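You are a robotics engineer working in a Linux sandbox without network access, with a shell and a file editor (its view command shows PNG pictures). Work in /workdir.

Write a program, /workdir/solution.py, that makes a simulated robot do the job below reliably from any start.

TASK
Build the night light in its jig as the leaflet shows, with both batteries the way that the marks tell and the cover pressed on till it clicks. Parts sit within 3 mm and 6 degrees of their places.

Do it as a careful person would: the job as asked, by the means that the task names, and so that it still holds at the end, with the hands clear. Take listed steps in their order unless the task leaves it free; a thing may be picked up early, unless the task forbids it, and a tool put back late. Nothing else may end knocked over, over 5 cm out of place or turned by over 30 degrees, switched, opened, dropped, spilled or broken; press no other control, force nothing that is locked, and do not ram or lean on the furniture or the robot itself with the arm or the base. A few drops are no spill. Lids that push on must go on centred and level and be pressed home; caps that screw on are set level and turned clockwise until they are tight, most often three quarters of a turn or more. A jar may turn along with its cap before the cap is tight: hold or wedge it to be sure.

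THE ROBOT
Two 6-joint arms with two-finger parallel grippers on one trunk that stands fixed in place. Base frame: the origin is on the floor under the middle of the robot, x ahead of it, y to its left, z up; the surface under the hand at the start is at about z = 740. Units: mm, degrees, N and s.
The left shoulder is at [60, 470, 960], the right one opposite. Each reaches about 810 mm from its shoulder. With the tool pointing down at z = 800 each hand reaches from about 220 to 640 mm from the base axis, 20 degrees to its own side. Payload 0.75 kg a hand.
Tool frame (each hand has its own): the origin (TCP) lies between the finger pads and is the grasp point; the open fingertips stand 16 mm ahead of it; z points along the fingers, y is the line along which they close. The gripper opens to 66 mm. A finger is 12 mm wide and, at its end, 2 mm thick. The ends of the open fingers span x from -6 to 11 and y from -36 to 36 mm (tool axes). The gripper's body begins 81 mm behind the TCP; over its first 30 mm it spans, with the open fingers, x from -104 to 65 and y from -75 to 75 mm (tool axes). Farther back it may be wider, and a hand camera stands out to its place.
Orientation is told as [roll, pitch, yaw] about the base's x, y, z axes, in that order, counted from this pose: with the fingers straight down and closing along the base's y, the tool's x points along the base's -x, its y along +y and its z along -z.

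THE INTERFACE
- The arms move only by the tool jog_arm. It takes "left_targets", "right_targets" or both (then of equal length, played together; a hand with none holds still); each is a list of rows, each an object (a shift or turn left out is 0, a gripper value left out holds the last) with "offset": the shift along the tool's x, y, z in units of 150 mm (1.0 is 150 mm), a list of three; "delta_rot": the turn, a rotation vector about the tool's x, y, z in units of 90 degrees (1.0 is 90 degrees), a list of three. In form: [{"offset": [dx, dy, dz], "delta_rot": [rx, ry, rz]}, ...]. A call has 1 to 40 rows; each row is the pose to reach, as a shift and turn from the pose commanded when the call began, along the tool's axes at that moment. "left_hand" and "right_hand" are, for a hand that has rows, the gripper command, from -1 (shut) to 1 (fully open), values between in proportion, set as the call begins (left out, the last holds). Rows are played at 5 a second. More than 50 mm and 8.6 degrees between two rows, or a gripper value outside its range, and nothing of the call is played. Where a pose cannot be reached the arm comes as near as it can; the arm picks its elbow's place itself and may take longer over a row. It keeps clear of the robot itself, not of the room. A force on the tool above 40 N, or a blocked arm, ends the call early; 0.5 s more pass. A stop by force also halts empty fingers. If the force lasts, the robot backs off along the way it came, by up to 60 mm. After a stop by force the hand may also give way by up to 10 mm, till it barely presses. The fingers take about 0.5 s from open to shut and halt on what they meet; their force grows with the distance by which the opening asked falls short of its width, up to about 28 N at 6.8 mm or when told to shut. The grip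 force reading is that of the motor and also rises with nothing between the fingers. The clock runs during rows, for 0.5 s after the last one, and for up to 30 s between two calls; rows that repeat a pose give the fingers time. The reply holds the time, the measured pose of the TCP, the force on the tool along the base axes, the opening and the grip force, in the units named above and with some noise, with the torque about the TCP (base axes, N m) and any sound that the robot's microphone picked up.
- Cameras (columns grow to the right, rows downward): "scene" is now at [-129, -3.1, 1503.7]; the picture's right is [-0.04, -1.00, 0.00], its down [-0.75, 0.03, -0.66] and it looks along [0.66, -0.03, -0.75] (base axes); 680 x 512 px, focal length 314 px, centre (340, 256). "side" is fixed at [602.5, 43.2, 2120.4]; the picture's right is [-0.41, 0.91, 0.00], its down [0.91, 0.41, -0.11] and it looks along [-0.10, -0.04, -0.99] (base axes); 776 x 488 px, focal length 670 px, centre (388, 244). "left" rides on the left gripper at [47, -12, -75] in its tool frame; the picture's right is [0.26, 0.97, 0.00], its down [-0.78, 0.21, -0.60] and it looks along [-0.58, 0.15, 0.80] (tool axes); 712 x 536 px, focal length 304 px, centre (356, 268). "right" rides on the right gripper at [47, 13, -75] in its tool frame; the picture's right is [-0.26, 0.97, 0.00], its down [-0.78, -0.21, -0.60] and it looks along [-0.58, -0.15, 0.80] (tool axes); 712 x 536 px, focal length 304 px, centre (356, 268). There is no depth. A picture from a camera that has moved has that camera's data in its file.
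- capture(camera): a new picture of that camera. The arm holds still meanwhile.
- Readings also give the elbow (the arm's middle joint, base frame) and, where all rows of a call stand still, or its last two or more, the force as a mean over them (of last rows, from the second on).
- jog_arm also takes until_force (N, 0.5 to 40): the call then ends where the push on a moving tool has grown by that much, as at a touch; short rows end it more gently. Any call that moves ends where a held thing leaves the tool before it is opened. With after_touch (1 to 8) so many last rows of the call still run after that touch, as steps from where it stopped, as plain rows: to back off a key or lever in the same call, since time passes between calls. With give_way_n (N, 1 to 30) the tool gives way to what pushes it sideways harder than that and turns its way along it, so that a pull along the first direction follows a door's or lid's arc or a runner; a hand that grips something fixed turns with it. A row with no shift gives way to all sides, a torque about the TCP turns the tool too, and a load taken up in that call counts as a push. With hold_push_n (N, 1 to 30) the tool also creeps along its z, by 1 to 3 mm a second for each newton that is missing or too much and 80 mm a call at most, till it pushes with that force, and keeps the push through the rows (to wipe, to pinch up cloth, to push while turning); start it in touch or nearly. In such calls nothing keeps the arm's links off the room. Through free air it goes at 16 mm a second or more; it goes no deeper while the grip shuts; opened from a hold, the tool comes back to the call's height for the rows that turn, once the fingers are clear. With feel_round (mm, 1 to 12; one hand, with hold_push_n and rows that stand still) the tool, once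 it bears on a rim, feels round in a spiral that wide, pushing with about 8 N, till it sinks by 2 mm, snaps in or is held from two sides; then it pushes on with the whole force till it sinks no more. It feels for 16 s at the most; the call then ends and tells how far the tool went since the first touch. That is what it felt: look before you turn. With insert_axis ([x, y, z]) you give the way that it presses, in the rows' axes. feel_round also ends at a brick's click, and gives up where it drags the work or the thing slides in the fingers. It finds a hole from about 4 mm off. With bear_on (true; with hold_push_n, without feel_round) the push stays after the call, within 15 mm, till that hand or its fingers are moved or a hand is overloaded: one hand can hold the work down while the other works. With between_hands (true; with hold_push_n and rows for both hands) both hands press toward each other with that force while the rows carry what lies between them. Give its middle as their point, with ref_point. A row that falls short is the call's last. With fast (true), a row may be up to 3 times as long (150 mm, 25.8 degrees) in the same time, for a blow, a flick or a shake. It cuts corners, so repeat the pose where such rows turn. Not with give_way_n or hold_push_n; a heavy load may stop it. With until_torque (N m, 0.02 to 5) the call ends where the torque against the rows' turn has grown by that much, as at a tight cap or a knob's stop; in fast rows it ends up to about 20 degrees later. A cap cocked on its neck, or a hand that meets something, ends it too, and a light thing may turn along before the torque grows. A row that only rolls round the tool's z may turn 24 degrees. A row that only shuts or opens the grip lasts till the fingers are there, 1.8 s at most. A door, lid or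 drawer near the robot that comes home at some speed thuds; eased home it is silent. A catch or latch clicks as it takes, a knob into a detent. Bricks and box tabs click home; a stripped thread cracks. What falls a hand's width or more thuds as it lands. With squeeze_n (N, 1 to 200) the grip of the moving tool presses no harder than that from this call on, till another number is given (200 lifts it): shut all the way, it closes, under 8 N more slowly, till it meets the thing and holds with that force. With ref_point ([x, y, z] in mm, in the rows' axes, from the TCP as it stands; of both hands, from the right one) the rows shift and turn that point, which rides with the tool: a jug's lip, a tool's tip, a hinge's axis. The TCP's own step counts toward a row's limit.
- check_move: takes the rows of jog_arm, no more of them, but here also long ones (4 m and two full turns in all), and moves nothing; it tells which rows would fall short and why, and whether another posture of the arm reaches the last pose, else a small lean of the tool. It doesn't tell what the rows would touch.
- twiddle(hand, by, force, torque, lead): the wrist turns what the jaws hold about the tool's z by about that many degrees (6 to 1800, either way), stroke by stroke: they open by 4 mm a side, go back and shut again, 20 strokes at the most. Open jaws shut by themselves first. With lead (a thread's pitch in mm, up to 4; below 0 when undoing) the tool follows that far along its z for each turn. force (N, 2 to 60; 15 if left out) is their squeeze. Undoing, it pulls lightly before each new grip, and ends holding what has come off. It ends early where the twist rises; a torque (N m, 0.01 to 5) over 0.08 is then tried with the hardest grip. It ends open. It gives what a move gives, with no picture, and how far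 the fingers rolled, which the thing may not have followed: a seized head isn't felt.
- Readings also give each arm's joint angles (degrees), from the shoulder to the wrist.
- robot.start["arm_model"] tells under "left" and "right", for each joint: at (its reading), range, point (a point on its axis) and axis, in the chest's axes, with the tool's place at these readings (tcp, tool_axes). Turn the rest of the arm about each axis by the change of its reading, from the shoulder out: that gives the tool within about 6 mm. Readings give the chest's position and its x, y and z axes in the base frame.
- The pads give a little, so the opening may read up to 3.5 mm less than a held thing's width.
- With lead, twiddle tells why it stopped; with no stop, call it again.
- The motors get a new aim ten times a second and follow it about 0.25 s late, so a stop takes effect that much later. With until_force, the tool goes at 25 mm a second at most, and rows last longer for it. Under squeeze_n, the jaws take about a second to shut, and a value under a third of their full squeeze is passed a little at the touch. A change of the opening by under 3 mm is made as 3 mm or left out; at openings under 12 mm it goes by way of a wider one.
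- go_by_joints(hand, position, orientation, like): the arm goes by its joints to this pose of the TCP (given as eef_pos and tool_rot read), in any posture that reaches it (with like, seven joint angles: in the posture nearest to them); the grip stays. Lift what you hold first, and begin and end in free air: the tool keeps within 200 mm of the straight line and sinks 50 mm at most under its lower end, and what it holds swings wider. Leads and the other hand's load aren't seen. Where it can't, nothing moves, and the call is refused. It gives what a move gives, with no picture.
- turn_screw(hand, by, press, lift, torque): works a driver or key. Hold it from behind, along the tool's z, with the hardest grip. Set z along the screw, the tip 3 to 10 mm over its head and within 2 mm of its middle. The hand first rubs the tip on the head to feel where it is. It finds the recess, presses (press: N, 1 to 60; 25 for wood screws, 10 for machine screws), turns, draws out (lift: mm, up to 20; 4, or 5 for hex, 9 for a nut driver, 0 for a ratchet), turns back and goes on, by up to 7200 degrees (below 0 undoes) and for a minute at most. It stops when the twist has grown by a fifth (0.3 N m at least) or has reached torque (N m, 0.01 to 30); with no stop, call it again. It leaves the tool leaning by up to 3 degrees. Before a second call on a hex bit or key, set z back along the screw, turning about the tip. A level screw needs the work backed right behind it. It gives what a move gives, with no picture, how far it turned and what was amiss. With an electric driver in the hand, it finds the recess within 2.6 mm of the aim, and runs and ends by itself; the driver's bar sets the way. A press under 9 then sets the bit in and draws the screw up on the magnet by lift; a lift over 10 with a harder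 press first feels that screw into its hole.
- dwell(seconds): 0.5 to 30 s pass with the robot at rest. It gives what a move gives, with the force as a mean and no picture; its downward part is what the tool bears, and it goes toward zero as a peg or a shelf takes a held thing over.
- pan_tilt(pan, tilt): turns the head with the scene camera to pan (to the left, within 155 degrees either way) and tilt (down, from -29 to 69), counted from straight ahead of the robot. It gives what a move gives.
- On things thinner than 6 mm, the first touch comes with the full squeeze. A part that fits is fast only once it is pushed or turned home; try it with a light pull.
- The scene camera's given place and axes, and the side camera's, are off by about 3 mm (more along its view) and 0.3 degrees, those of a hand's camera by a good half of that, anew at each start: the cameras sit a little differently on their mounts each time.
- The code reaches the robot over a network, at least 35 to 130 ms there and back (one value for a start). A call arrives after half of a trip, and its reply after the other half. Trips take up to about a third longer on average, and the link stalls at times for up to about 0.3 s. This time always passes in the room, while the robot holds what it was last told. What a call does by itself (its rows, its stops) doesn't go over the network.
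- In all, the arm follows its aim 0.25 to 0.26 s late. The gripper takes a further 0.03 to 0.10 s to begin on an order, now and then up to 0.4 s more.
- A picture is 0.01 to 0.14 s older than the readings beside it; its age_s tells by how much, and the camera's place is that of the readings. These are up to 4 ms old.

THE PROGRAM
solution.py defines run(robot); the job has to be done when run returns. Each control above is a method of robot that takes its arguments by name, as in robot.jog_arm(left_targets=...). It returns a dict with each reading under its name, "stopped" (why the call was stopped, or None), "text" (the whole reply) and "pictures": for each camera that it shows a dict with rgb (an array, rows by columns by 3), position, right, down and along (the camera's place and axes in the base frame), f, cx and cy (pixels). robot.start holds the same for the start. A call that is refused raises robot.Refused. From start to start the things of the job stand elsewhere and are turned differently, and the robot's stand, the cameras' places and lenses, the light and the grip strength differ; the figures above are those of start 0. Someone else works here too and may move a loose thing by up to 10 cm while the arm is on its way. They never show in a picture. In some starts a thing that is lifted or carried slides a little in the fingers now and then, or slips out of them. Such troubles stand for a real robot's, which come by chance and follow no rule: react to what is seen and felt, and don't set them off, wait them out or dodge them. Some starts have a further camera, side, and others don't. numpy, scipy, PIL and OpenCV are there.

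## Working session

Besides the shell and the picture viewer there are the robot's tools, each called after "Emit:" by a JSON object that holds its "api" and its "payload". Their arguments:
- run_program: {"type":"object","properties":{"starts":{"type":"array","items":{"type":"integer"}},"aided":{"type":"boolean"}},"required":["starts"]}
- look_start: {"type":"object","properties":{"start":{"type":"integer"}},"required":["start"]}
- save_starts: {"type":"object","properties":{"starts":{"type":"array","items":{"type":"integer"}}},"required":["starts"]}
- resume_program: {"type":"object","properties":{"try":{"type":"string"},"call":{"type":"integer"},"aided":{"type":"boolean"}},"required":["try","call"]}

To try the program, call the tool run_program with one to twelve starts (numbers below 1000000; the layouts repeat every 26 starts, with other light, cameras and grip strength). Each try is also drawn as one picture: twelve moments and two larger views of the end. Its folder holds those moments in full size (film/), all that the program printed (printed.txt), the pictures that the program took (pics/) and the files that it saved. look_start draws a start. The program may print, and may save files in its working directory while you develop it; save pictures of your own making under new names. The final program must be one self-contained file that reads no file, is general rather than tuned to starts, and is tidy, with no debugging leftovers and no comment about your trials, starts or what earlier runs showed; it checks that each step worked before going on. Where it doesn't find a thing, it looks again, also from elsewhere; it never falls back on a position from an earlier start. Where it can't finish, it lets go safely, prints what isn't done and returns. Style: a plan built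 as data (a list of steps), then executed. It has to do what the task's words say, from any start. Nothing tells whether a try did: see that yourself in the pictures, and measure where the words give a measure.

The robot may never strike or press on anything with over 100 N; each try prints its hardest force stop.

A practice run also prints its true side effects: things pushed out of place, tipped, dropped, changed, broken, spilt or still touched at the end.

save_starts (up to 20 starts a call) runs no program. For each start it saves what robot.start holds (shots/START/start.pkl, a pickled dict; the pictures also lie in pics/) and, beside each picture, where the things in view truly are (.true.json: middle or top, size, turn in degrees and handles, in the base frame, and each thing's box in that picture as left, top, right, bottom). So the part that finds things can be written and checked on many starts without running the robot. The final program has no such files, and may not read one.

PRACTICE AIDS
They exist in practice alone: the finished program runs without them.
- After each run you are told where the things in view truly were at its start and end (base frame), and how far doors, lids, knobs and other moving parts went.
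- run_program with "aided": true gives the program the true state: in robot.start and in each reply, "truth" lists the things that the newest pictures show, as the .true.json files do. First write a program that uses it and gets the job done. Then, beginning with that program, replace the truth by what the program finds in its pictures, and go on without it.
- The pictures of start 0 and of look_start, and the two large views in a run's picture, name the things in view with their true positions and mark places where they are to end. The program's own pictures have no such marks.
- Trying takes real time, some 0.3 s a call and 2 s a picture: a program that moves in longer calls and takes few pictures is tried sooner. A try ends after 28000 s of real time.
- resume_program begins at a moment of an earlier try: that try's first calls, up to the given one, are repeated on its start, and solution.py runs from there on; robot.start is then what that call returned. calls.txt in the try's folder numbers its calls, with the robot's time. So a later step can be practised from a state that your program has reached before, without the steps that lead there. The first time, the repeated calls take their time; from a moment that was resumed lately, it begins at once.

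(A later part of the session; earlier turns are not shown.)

View /workdir/v/b.png

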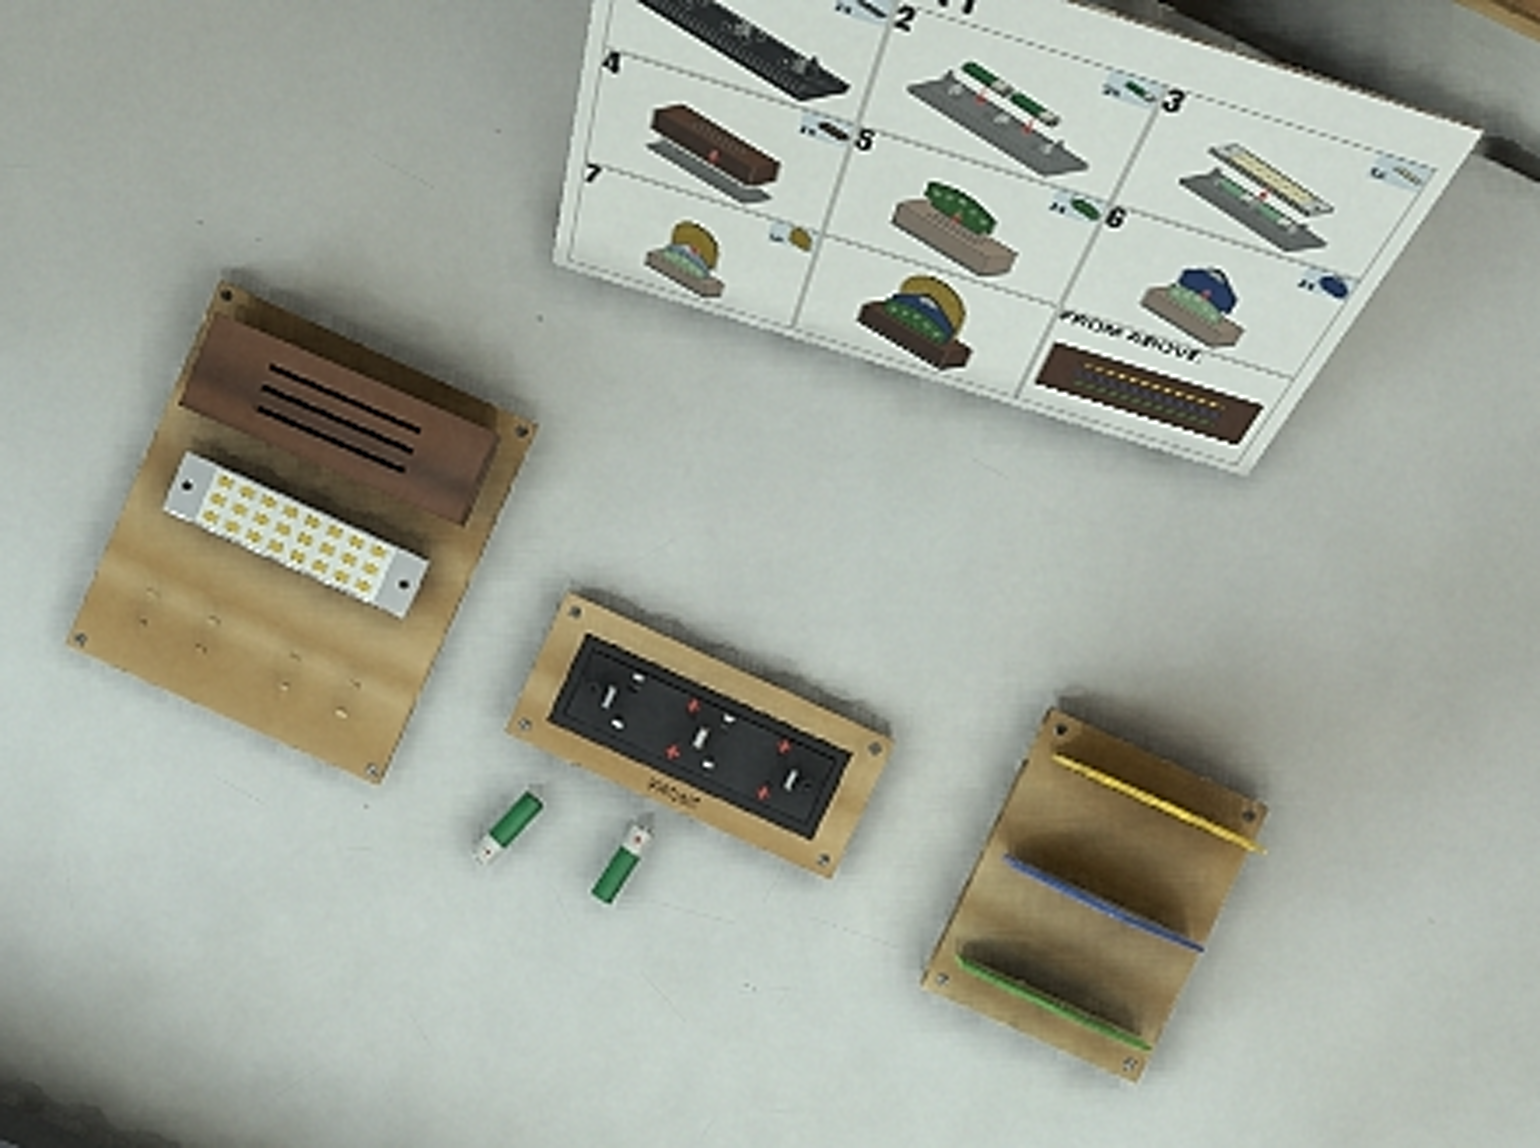

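View /workdir/v/side0.png

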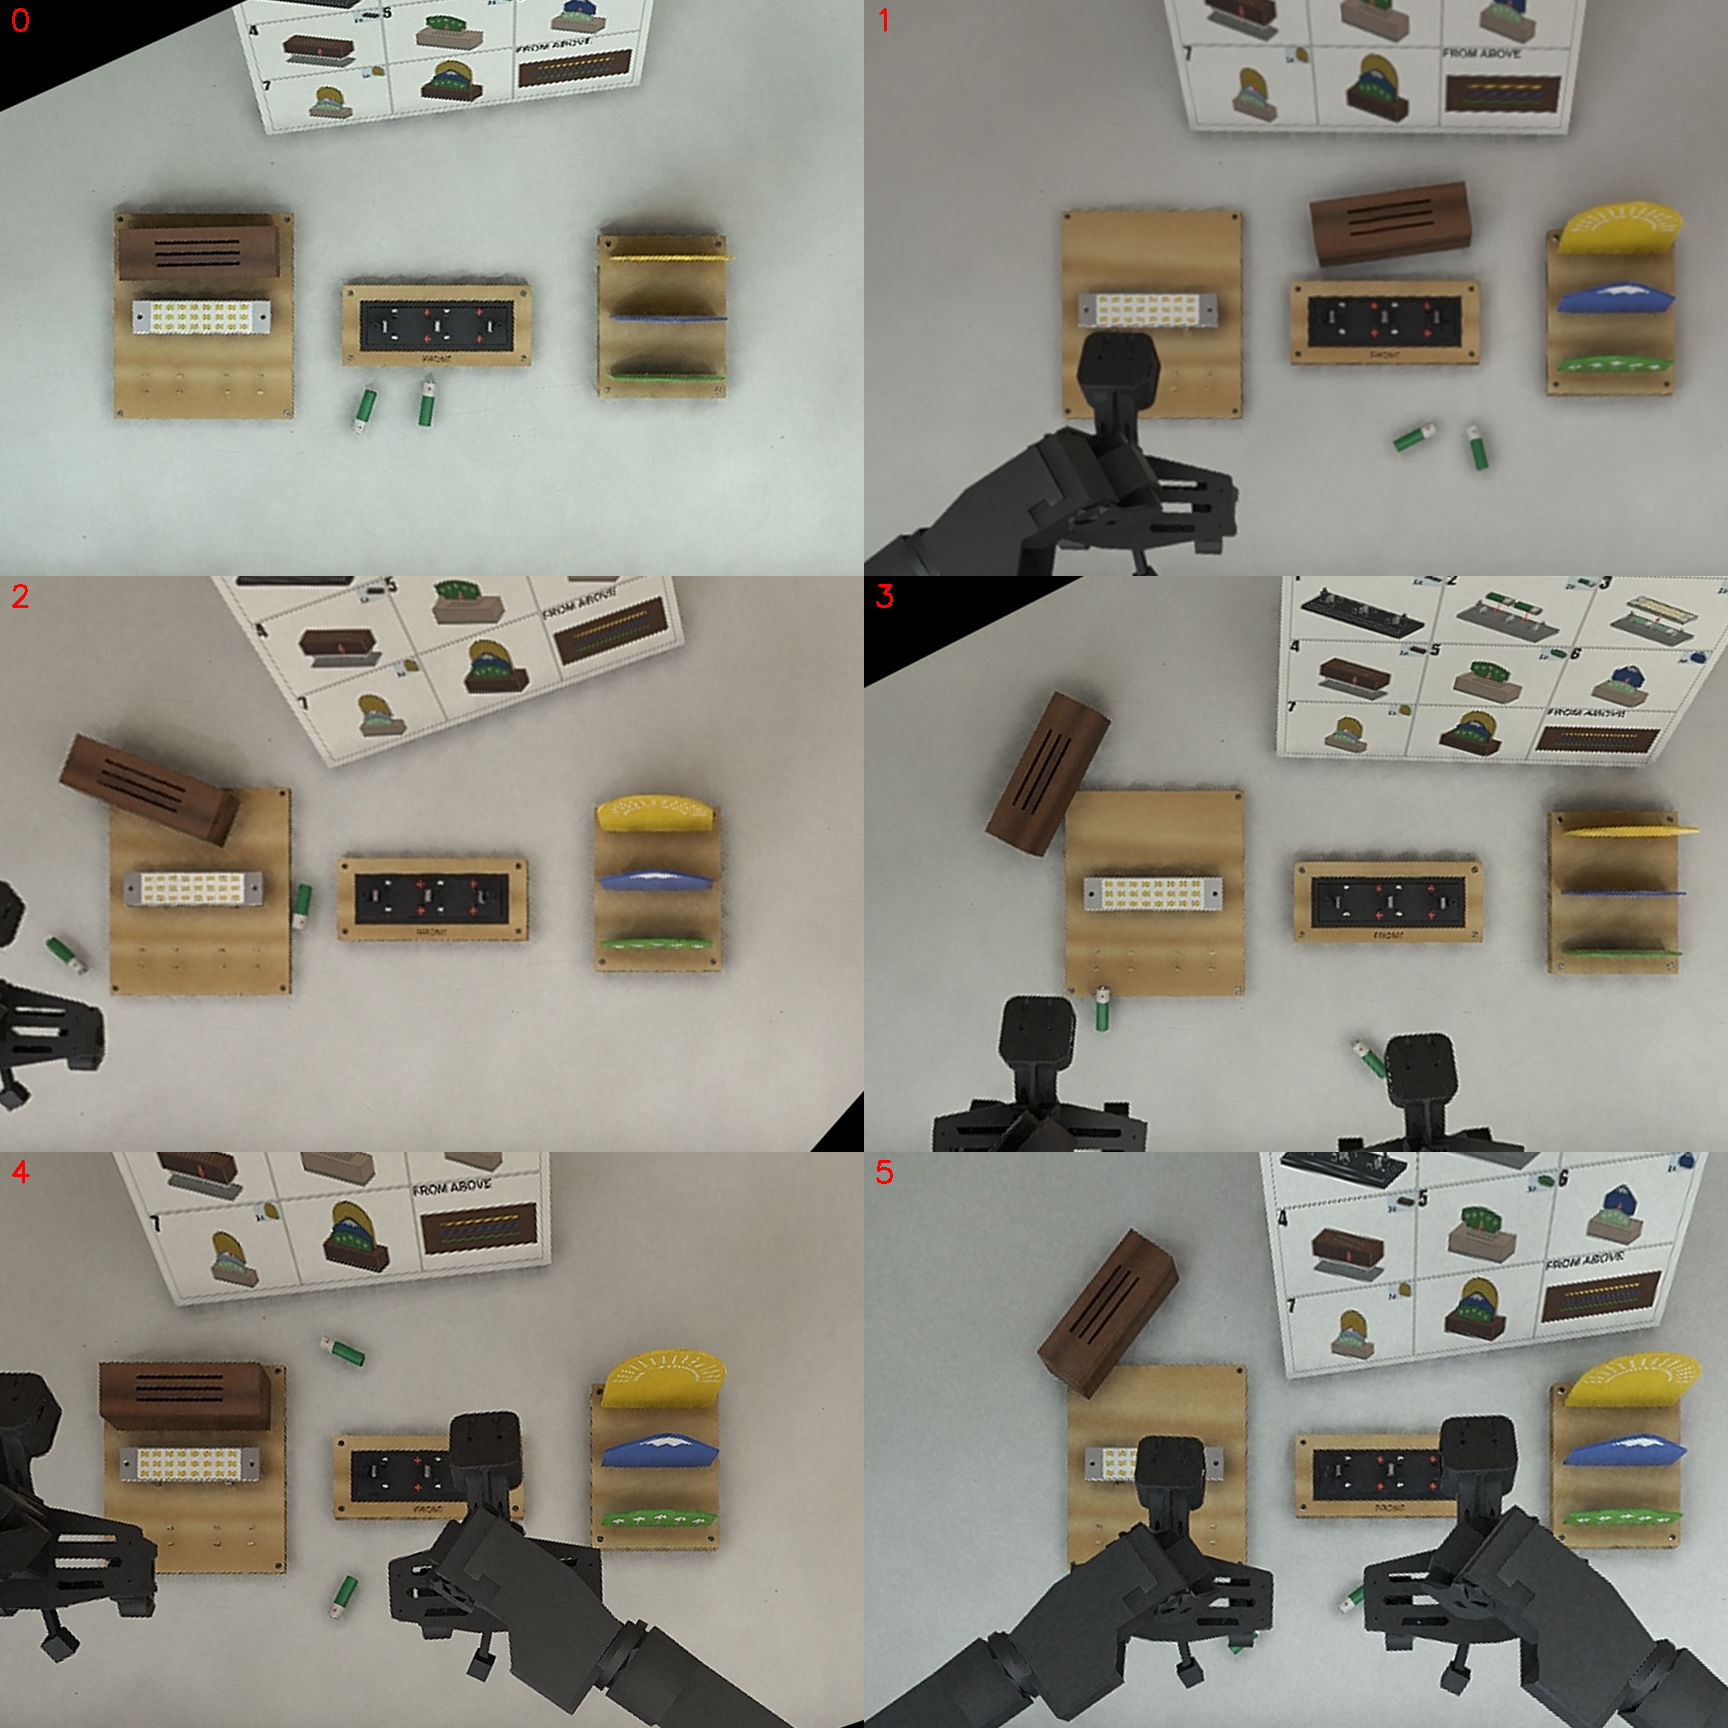

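View /workdir/v/side6.png

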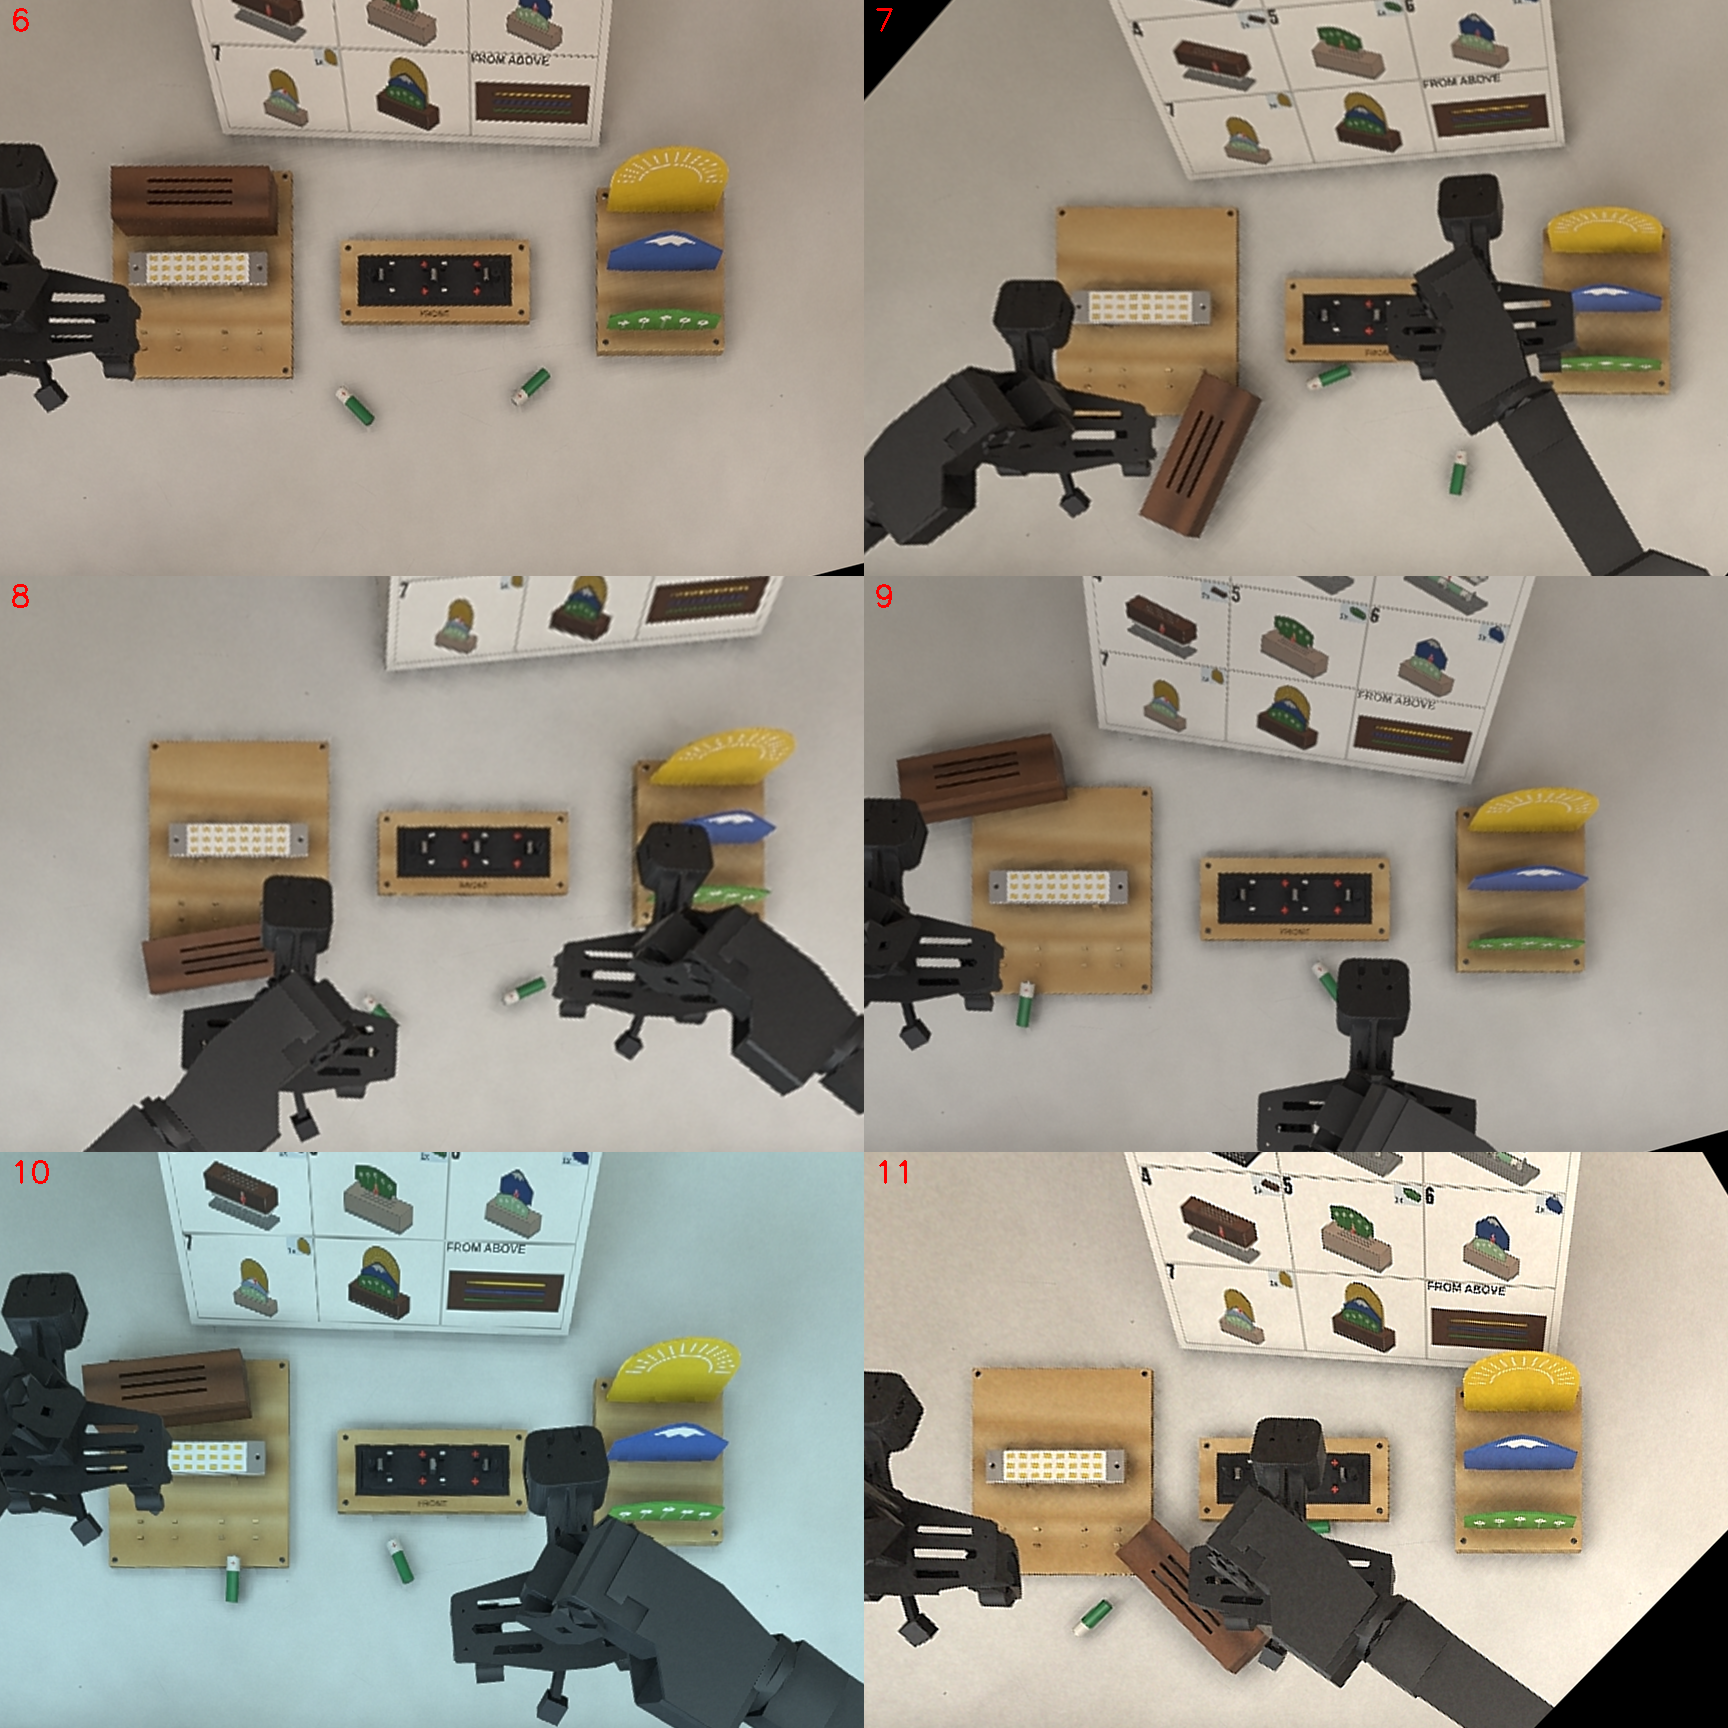

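View /workdir/v/side12.png

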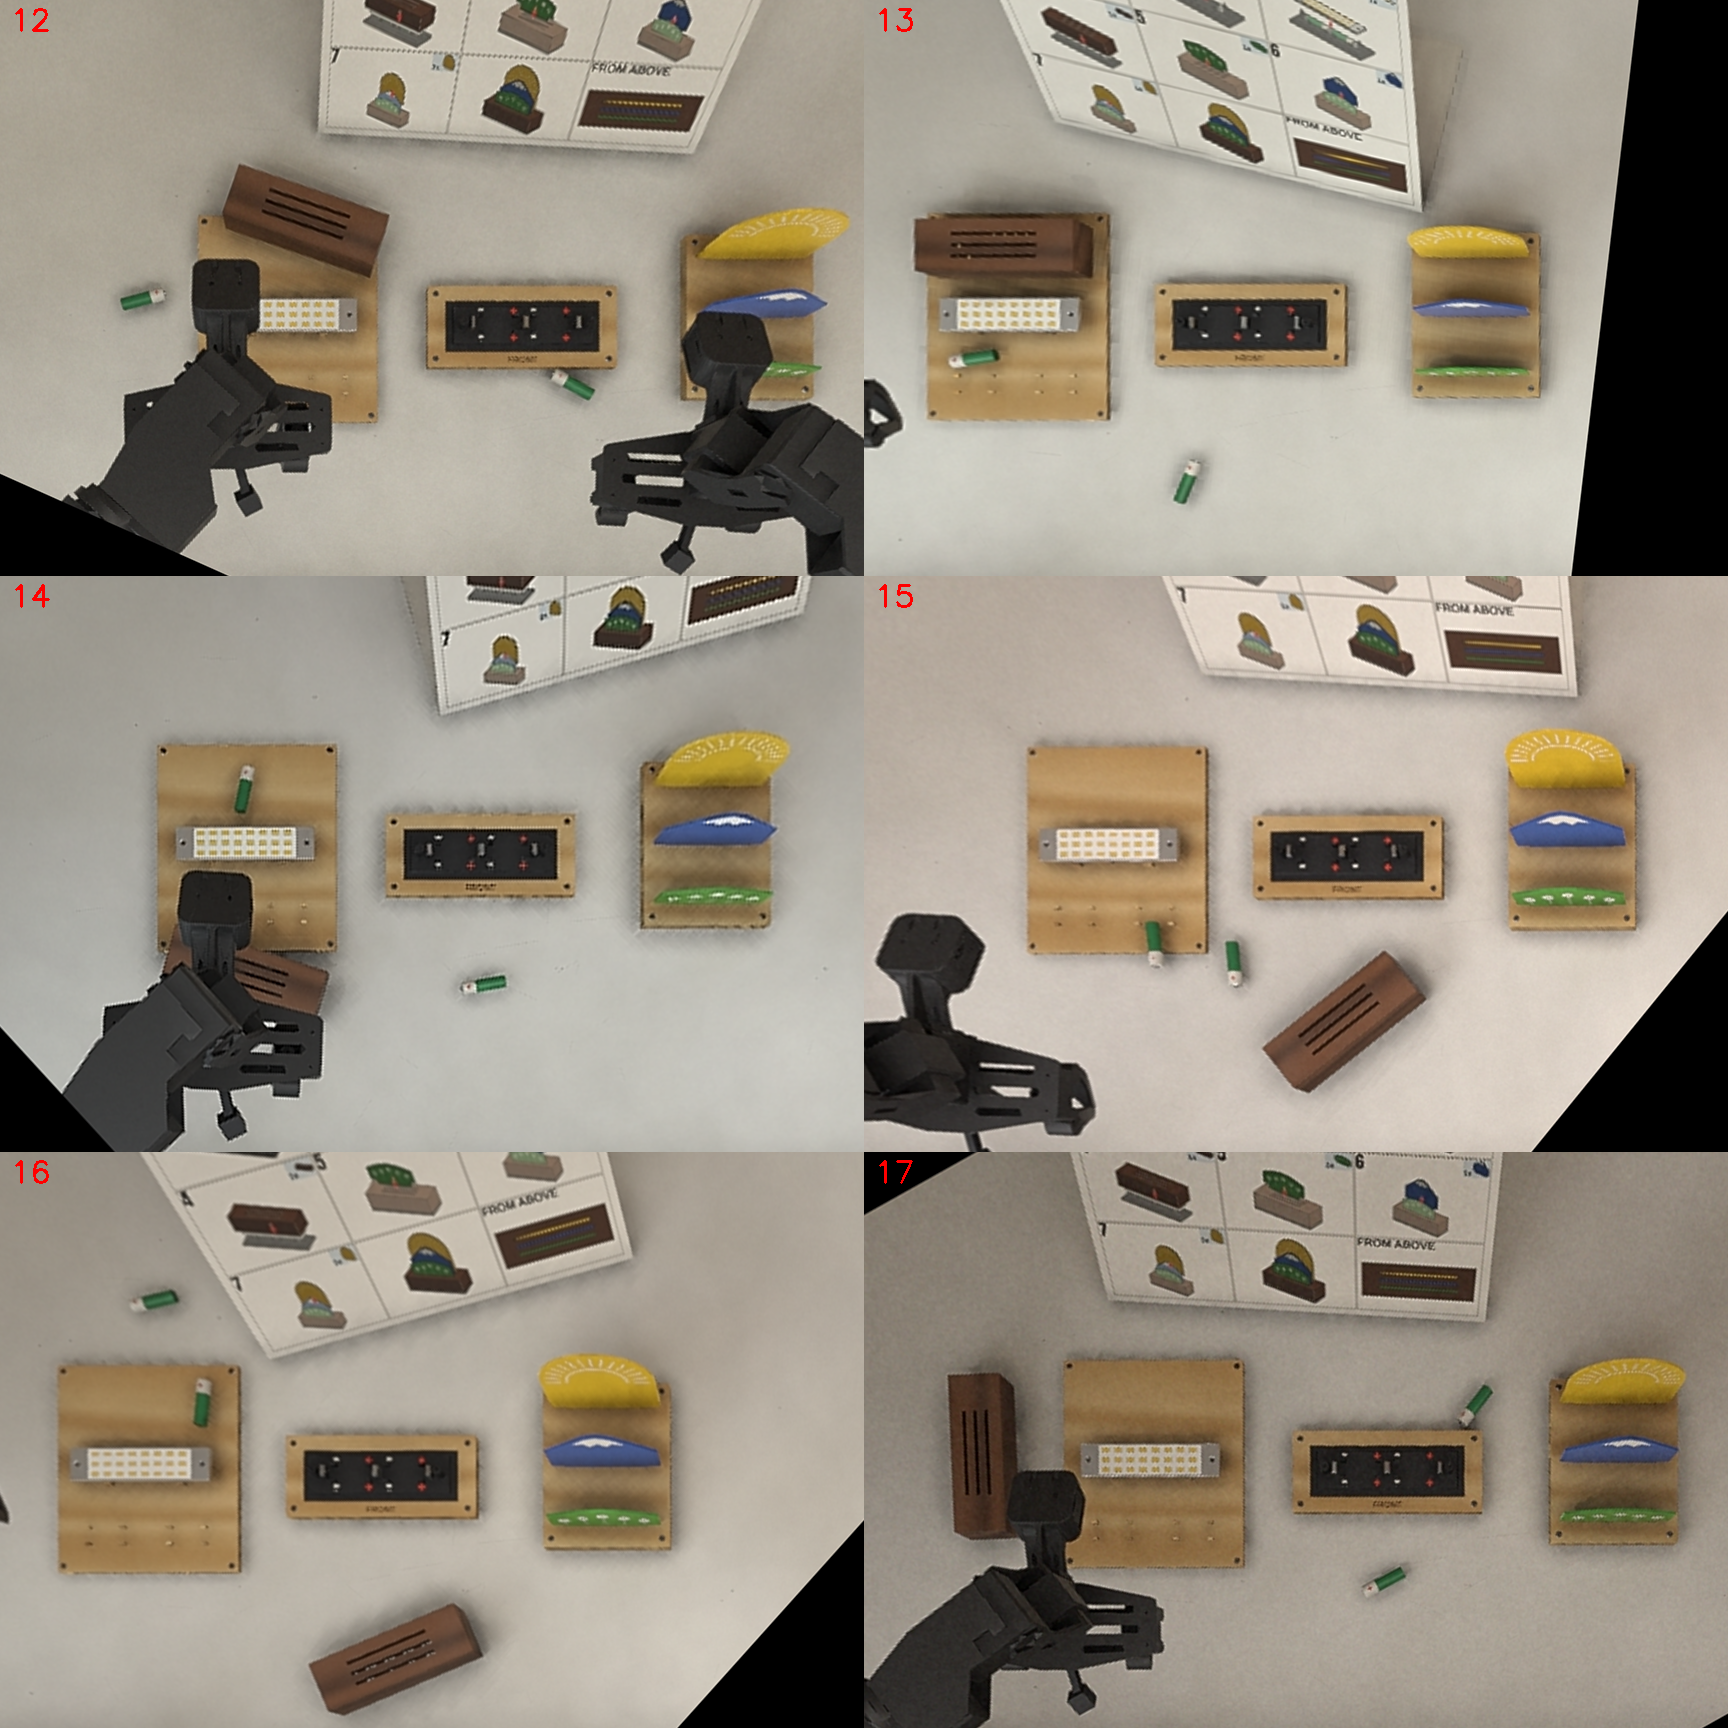

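View /workdir/v/side18.png

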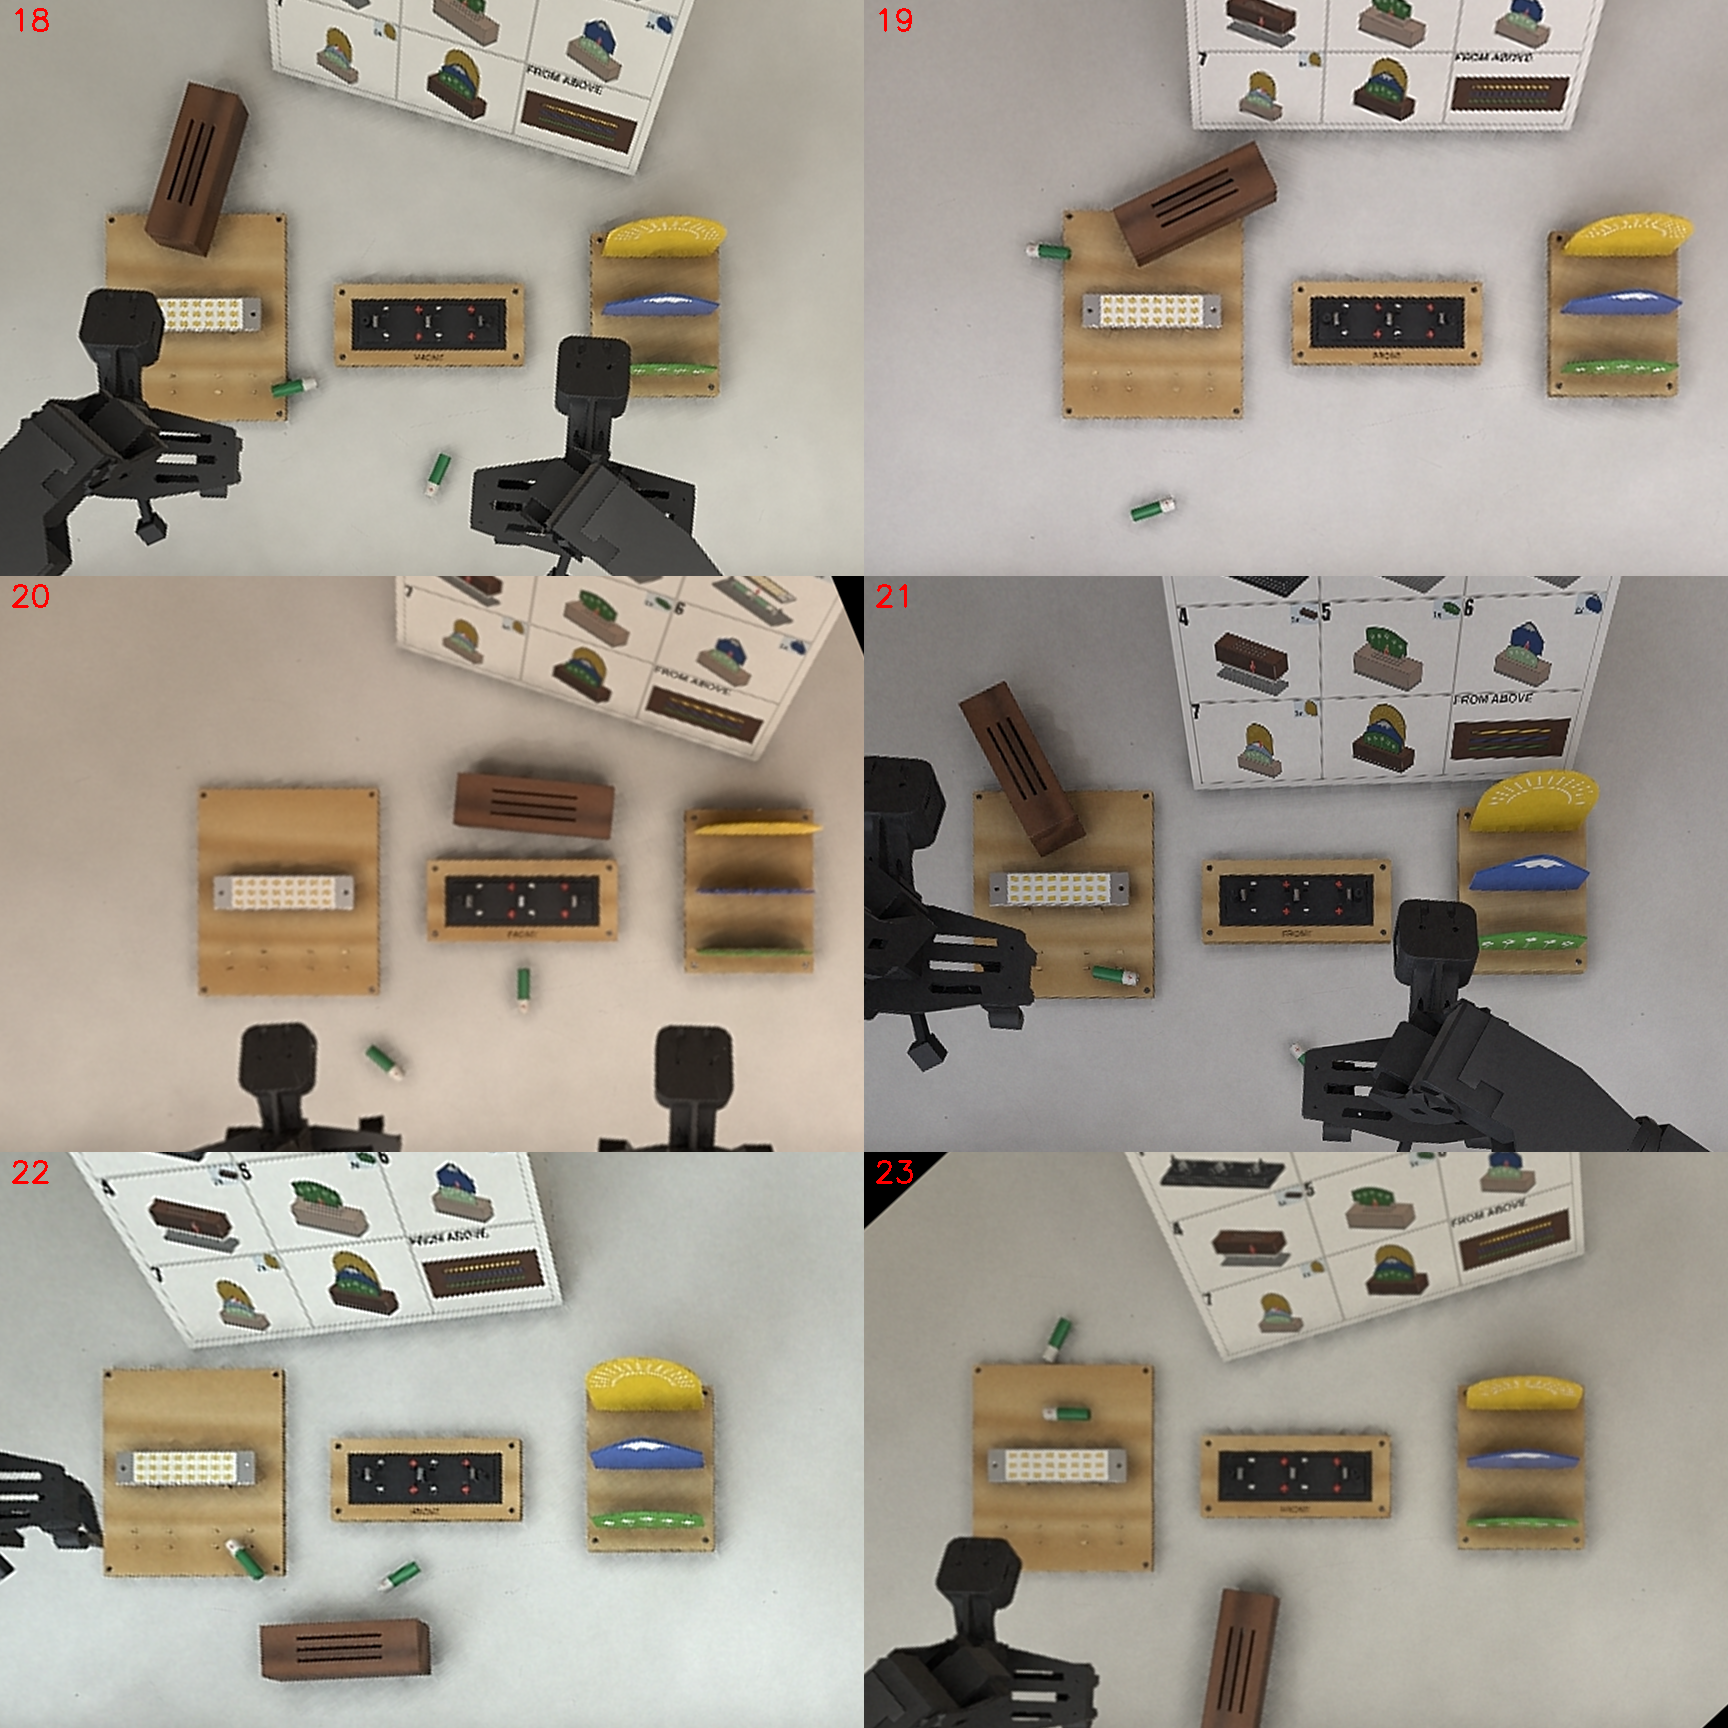

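```bash
cd /workdir; cat > solution.py <<'E'
import numpy as np, pickle, time, os
from scipy.spatial.transform import Rotation as Rot
R0=np.diag([-1.,1,-1])
def rpy(r): return Rot.from_euler('xyz',r,degrees=True).as_matrix()@R0
LOG=[]
def run(robot):
    print(os.getcwd(), os.listdir('.'), [a for a in dir(robot) if not a.startswith('_')])
    s=robot.start
    cmd={h:(np.array(s[h+'_eef_pos']),rpy(s[h+'_tool_rot'])) for h in('left','right')}
    def move(h,p,r,step=30,**kw):
        p=np.array(p,float);R=rpy(r);p0,Ra=cmd[h]
        d=Ra.T@(p-p0);w=Rot.from_matrix(Ra.T@R).as_rotvec(degrees=True)
        n=int(max(np.linalg.norm(d)/step,np.linalg.norm(w)/7))+1
        rows=[{'offset':list(d*k/n/150),'delta_rot':list(w*k/n/90)} for k in list(range(1,n+1))+[n]]
        o=robot.jog_arm(**{h+'_targets':rows},**kw)
        cmd[h]=(p,R)
        print('MOVE',h,p,r,'->',o[h+'_eef_pos'],o[h+'_tool_rot'],o[h+'_ft_force'],o['stopped'],list(o.get('pictures',{})))
        return o
    def cap(c):
        o=robot.capture(camera=c)
        LOG.append({k:(v if k!='pictures' else {a:dict(b) for a,b in v.items()}) for k,v in o.items()})
        return o
    o=move('left',[450,250,950],[0,0,0]);print(o['text']);print(o.keys())
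    o=cap('left');print(o['text']);print(o.get('truth'))
    move('left',[500,0,900],[0,0,0]);cap('left');cap('side');cap('scene')
    move('left',[540,0,820],[0,0,0]);cap('left')
    move('left',[540,30,805],[0,0,0]);cap('left')
    move('left',[540,0,820],[0,25,0]);cap('left')
    move('left',[520,0,820],[0,-25,0]);cap('left')
    move('left',[540,0,830],[0,0,-90]);cap('left')
    move('left',[540,60,815],[0,0,-90]);cap('left')
    move('left',[560,0,950],[0,0,0]);
    move('left',[660,0,950],[0,-25,0]);cap('left')
    move('left',[500,100,950],[0,0,0]);
    move('left',[540,260,830],[0,0,0]);cap('left')
    move('left',[470,260,800],[0,-25,0]);cap('left')
    move('left',[620,260,840],[0,0,0]);cap('left')
    move('left',[450,260,850],[0,0,0]);
    move('left',[450,40,790],[0,0,0]);cap('left')
    move('left',[400,400,950],[0,0,0]);
    move('right',[400,-300,950],[0,0,0]);
    move('right',[430,-250,850],[0,-20,0]);cap('right')
    move('right',[485,-250,850],[0,0,90]);cap('right')
    move('right',[485,-250,850],[0,0,90],right_hand=-1);cap('right')
    move('right',[485,-250,850],[0,0,90],right_hand=-0.5);cap('right')
    move('right',[485,-250,850],[0,0,90],right_hand=0.);cap('right')
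    move('right',[450,-250,950],[0,0,0],right_hand=1)
    pickle.dump(LOG,open('log.pkl','wb'))
E
```

```text
(no output)
```

Emit:
{"api": "run_program", "payload": {"starts": [0], "aided": true}}

```text
start 0: the program ran to its end; ended at 57 s after 44 calls; force stops 0; side effects: none; picture: runs/003_start0/film.png
truly, at the start (base frame, mm): light bar middle [550.0, 260.0, 759.0], turned -90.0 degrees; meadow pane middle [485.0, -250.0, 776.0], turned -90.0 degrees; mountain pane middle [550.0, -250.0, 795.0], turned -90.0 degrees; sun pane middle [615.0, -250.0, 814.0], turned -90.0 degrees; battery middle [443.0, 81.0, 747.0], turned 162.0 degrees; battery middle [453.0, 10.0, 747.0], turned -8.0 degrees; wooden cover middle [620.0, 260.0, 769.0], turned -89.0 degrees
truly, at the end (base frame, mm): light bar middle [550.0, 260.0, 759.0], turned -90.0 degrees; meadow pane middle [485.0, -250.0, 776.0], turned -90.0 degrees; mountain pane middle [550.0, -250.0, 795.0], turned -90.0 degrees; sun pane middle [615.0, -250.0, 814.0], turned -90.0 degrees; battery middle [443.0, 81.0, 747.0], turned 162.0 degrees; battery middle [453.0, 10.0, 747.0], turned -8.0 degrees; wooden cover middle [620.0, 260.0, 769.0], turned -89.0 degrees; night light chassis middle [540.0, 0.0, 764.0], turned -90.0 degrees
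6.0, 782.0]}]
MOVE left [500.   0. 900.] [0, 0, 0] -> [485.0, 71.3, 898.6] [1.9, 0.7, -0.1] [-6.3, 5.5, -0.5] None []
MOVE left [540.   0. 820.] [0, 0, 0] -> [487.3, 69.3, 891.0] [1.7, 0.4, -0.1] [-7.0, 6.2, 0.2] None []
MOVE left [540.  30. 805.] [0, 0, 0] -> [483.3, 104.8, 858.9] [3.1, 2.0, 0.3] [2.2, -2.1, -4.9] None []
MOVE left [540.   0. 820.] [0, 25, 0] -> [486.4, 92.1, 879.6] [1.9, 7.5, 0.4] [-2.5, 1.3, 0.9] None []
MOVE left [520.   0. 820.] [0, -25, 0] -> [471.6, 96.7, 866.0] [3.2, -42.4, -1.9] [7.0, -9.8, -2.9] None []
MOVE left [540.   0. 830.] [0, 0, -90] -> [482.9, 94.6, 890.0] [17.7, 1.9, -89.9] [-10.8, 9.5, -0.6] None []
MOVE left [540.  60. 815.] [0, 0, -90] -> [490.0, 153.8, 869.0] [17.1, 2.3, -89.7] [8.9, -9.7, -2.2] None []
MOVE left [560.   0. 950.] [0, 0, 0] -> [468.1, 93.2, 1010.0] [2.2, -17.6, -1.0] [-9.0, 11.7, -4.3] None []
MOVE left [660.   0. 950.] [0, -25, 0] -> [562.3, 92.3, 1038.3] [3.0, -42.1, -2.1] [-12.3, 11.9, -4.1] None []
MOVE left [500. 100. 950.] [0, 0, 0] -> [412.0, 187.4, 991.4] [2.1, -17.5, -0.8] [7.6, -7.0, 0.5] None []
MOVE left [540. 260. 830.] [0, 0, 0] -> [486.9, 350.5, 903.3] [1.2, -18.1, -0.4] [0.9, -2.0, 3.2] None []
MOVE left [470. 260. 800.] [0, -25, 0] -> [430.7, 353.0, 851.9] [1.4, -43.2, -0.6] [2.1, -0.7, 2.6] None []
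MOVE left [620. 260. 840.] [0, 0, 0] -> [555.5, 351.1, 930.7] [1.3, -17.4, -0.1] [-10.8, 2.5, -1.2] None []
MOVE left [450. 260. 850.] [0, 0, 0] -> [395.3, 355.1, 886.9] [1.4, -17.4, -0.2] [7.9, -2.1, -1.4] None []
MOVE left [450.  40. 790.] [0, 0, 0] -> [410.6, 139.9, 825.9] [1.9, -17.7, -0.6] [-6.0, 8.3, 1.2] None []
MOVE left [400. 400. 950.] [0, 0, 0] -> [313.7, 488.4, 969.1] [0.8, -17.4, -0.3] [2.8, -1.3, -3.2] None []
MOVE right [ 400. -300.  950.] [0, 0, 0] -> [397.9, -304.6, 945.7] [-1.1, 0.4, 0.1] [-6.8, -4.1, -0.6] None []
MOVE right [ 430. -250.  850.] [0, -20, 0] -> [431.7, -254.9, 851.2] [-1.1, -20.3, 0.1] [0.5, -1.1, 3.5] None []
MOVE right [ 485. -250.  850.] [0, 0, 90] -> [482.9, -254.0, 845.9] [0.2, 1.3, 89.6] [-9.0, -4.0, 0.8] None []
MOVE right [ 485. -250.  850.] [0, 0, 90] -> [484.2, -254.2, 845.7] [0.2, 1.3, 90.0] [-5.9, -2.7, -0.2] None []
MOVE right [ 485. -250.  850.] [0, 0, 90] -> [483.8, -254.5, 845.5] [0.4, 1.4, 90.0] [-7.2, -4.2, 0.1] None []
MOVE right [ 485. -250.  850.] [0, 0, 90] -> [484.7, -254.1, 845.5] [0.2, 1.3, 90.0] [-5.0, -2.2, -0.8] None []
MOVE right [ 450. -250.  950.] [0, 0, 0] -> [449.8, -254.9, 936.6] [-1.9, 1.3, 0.1] [5.2, 2.0, -2.3] None []
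```

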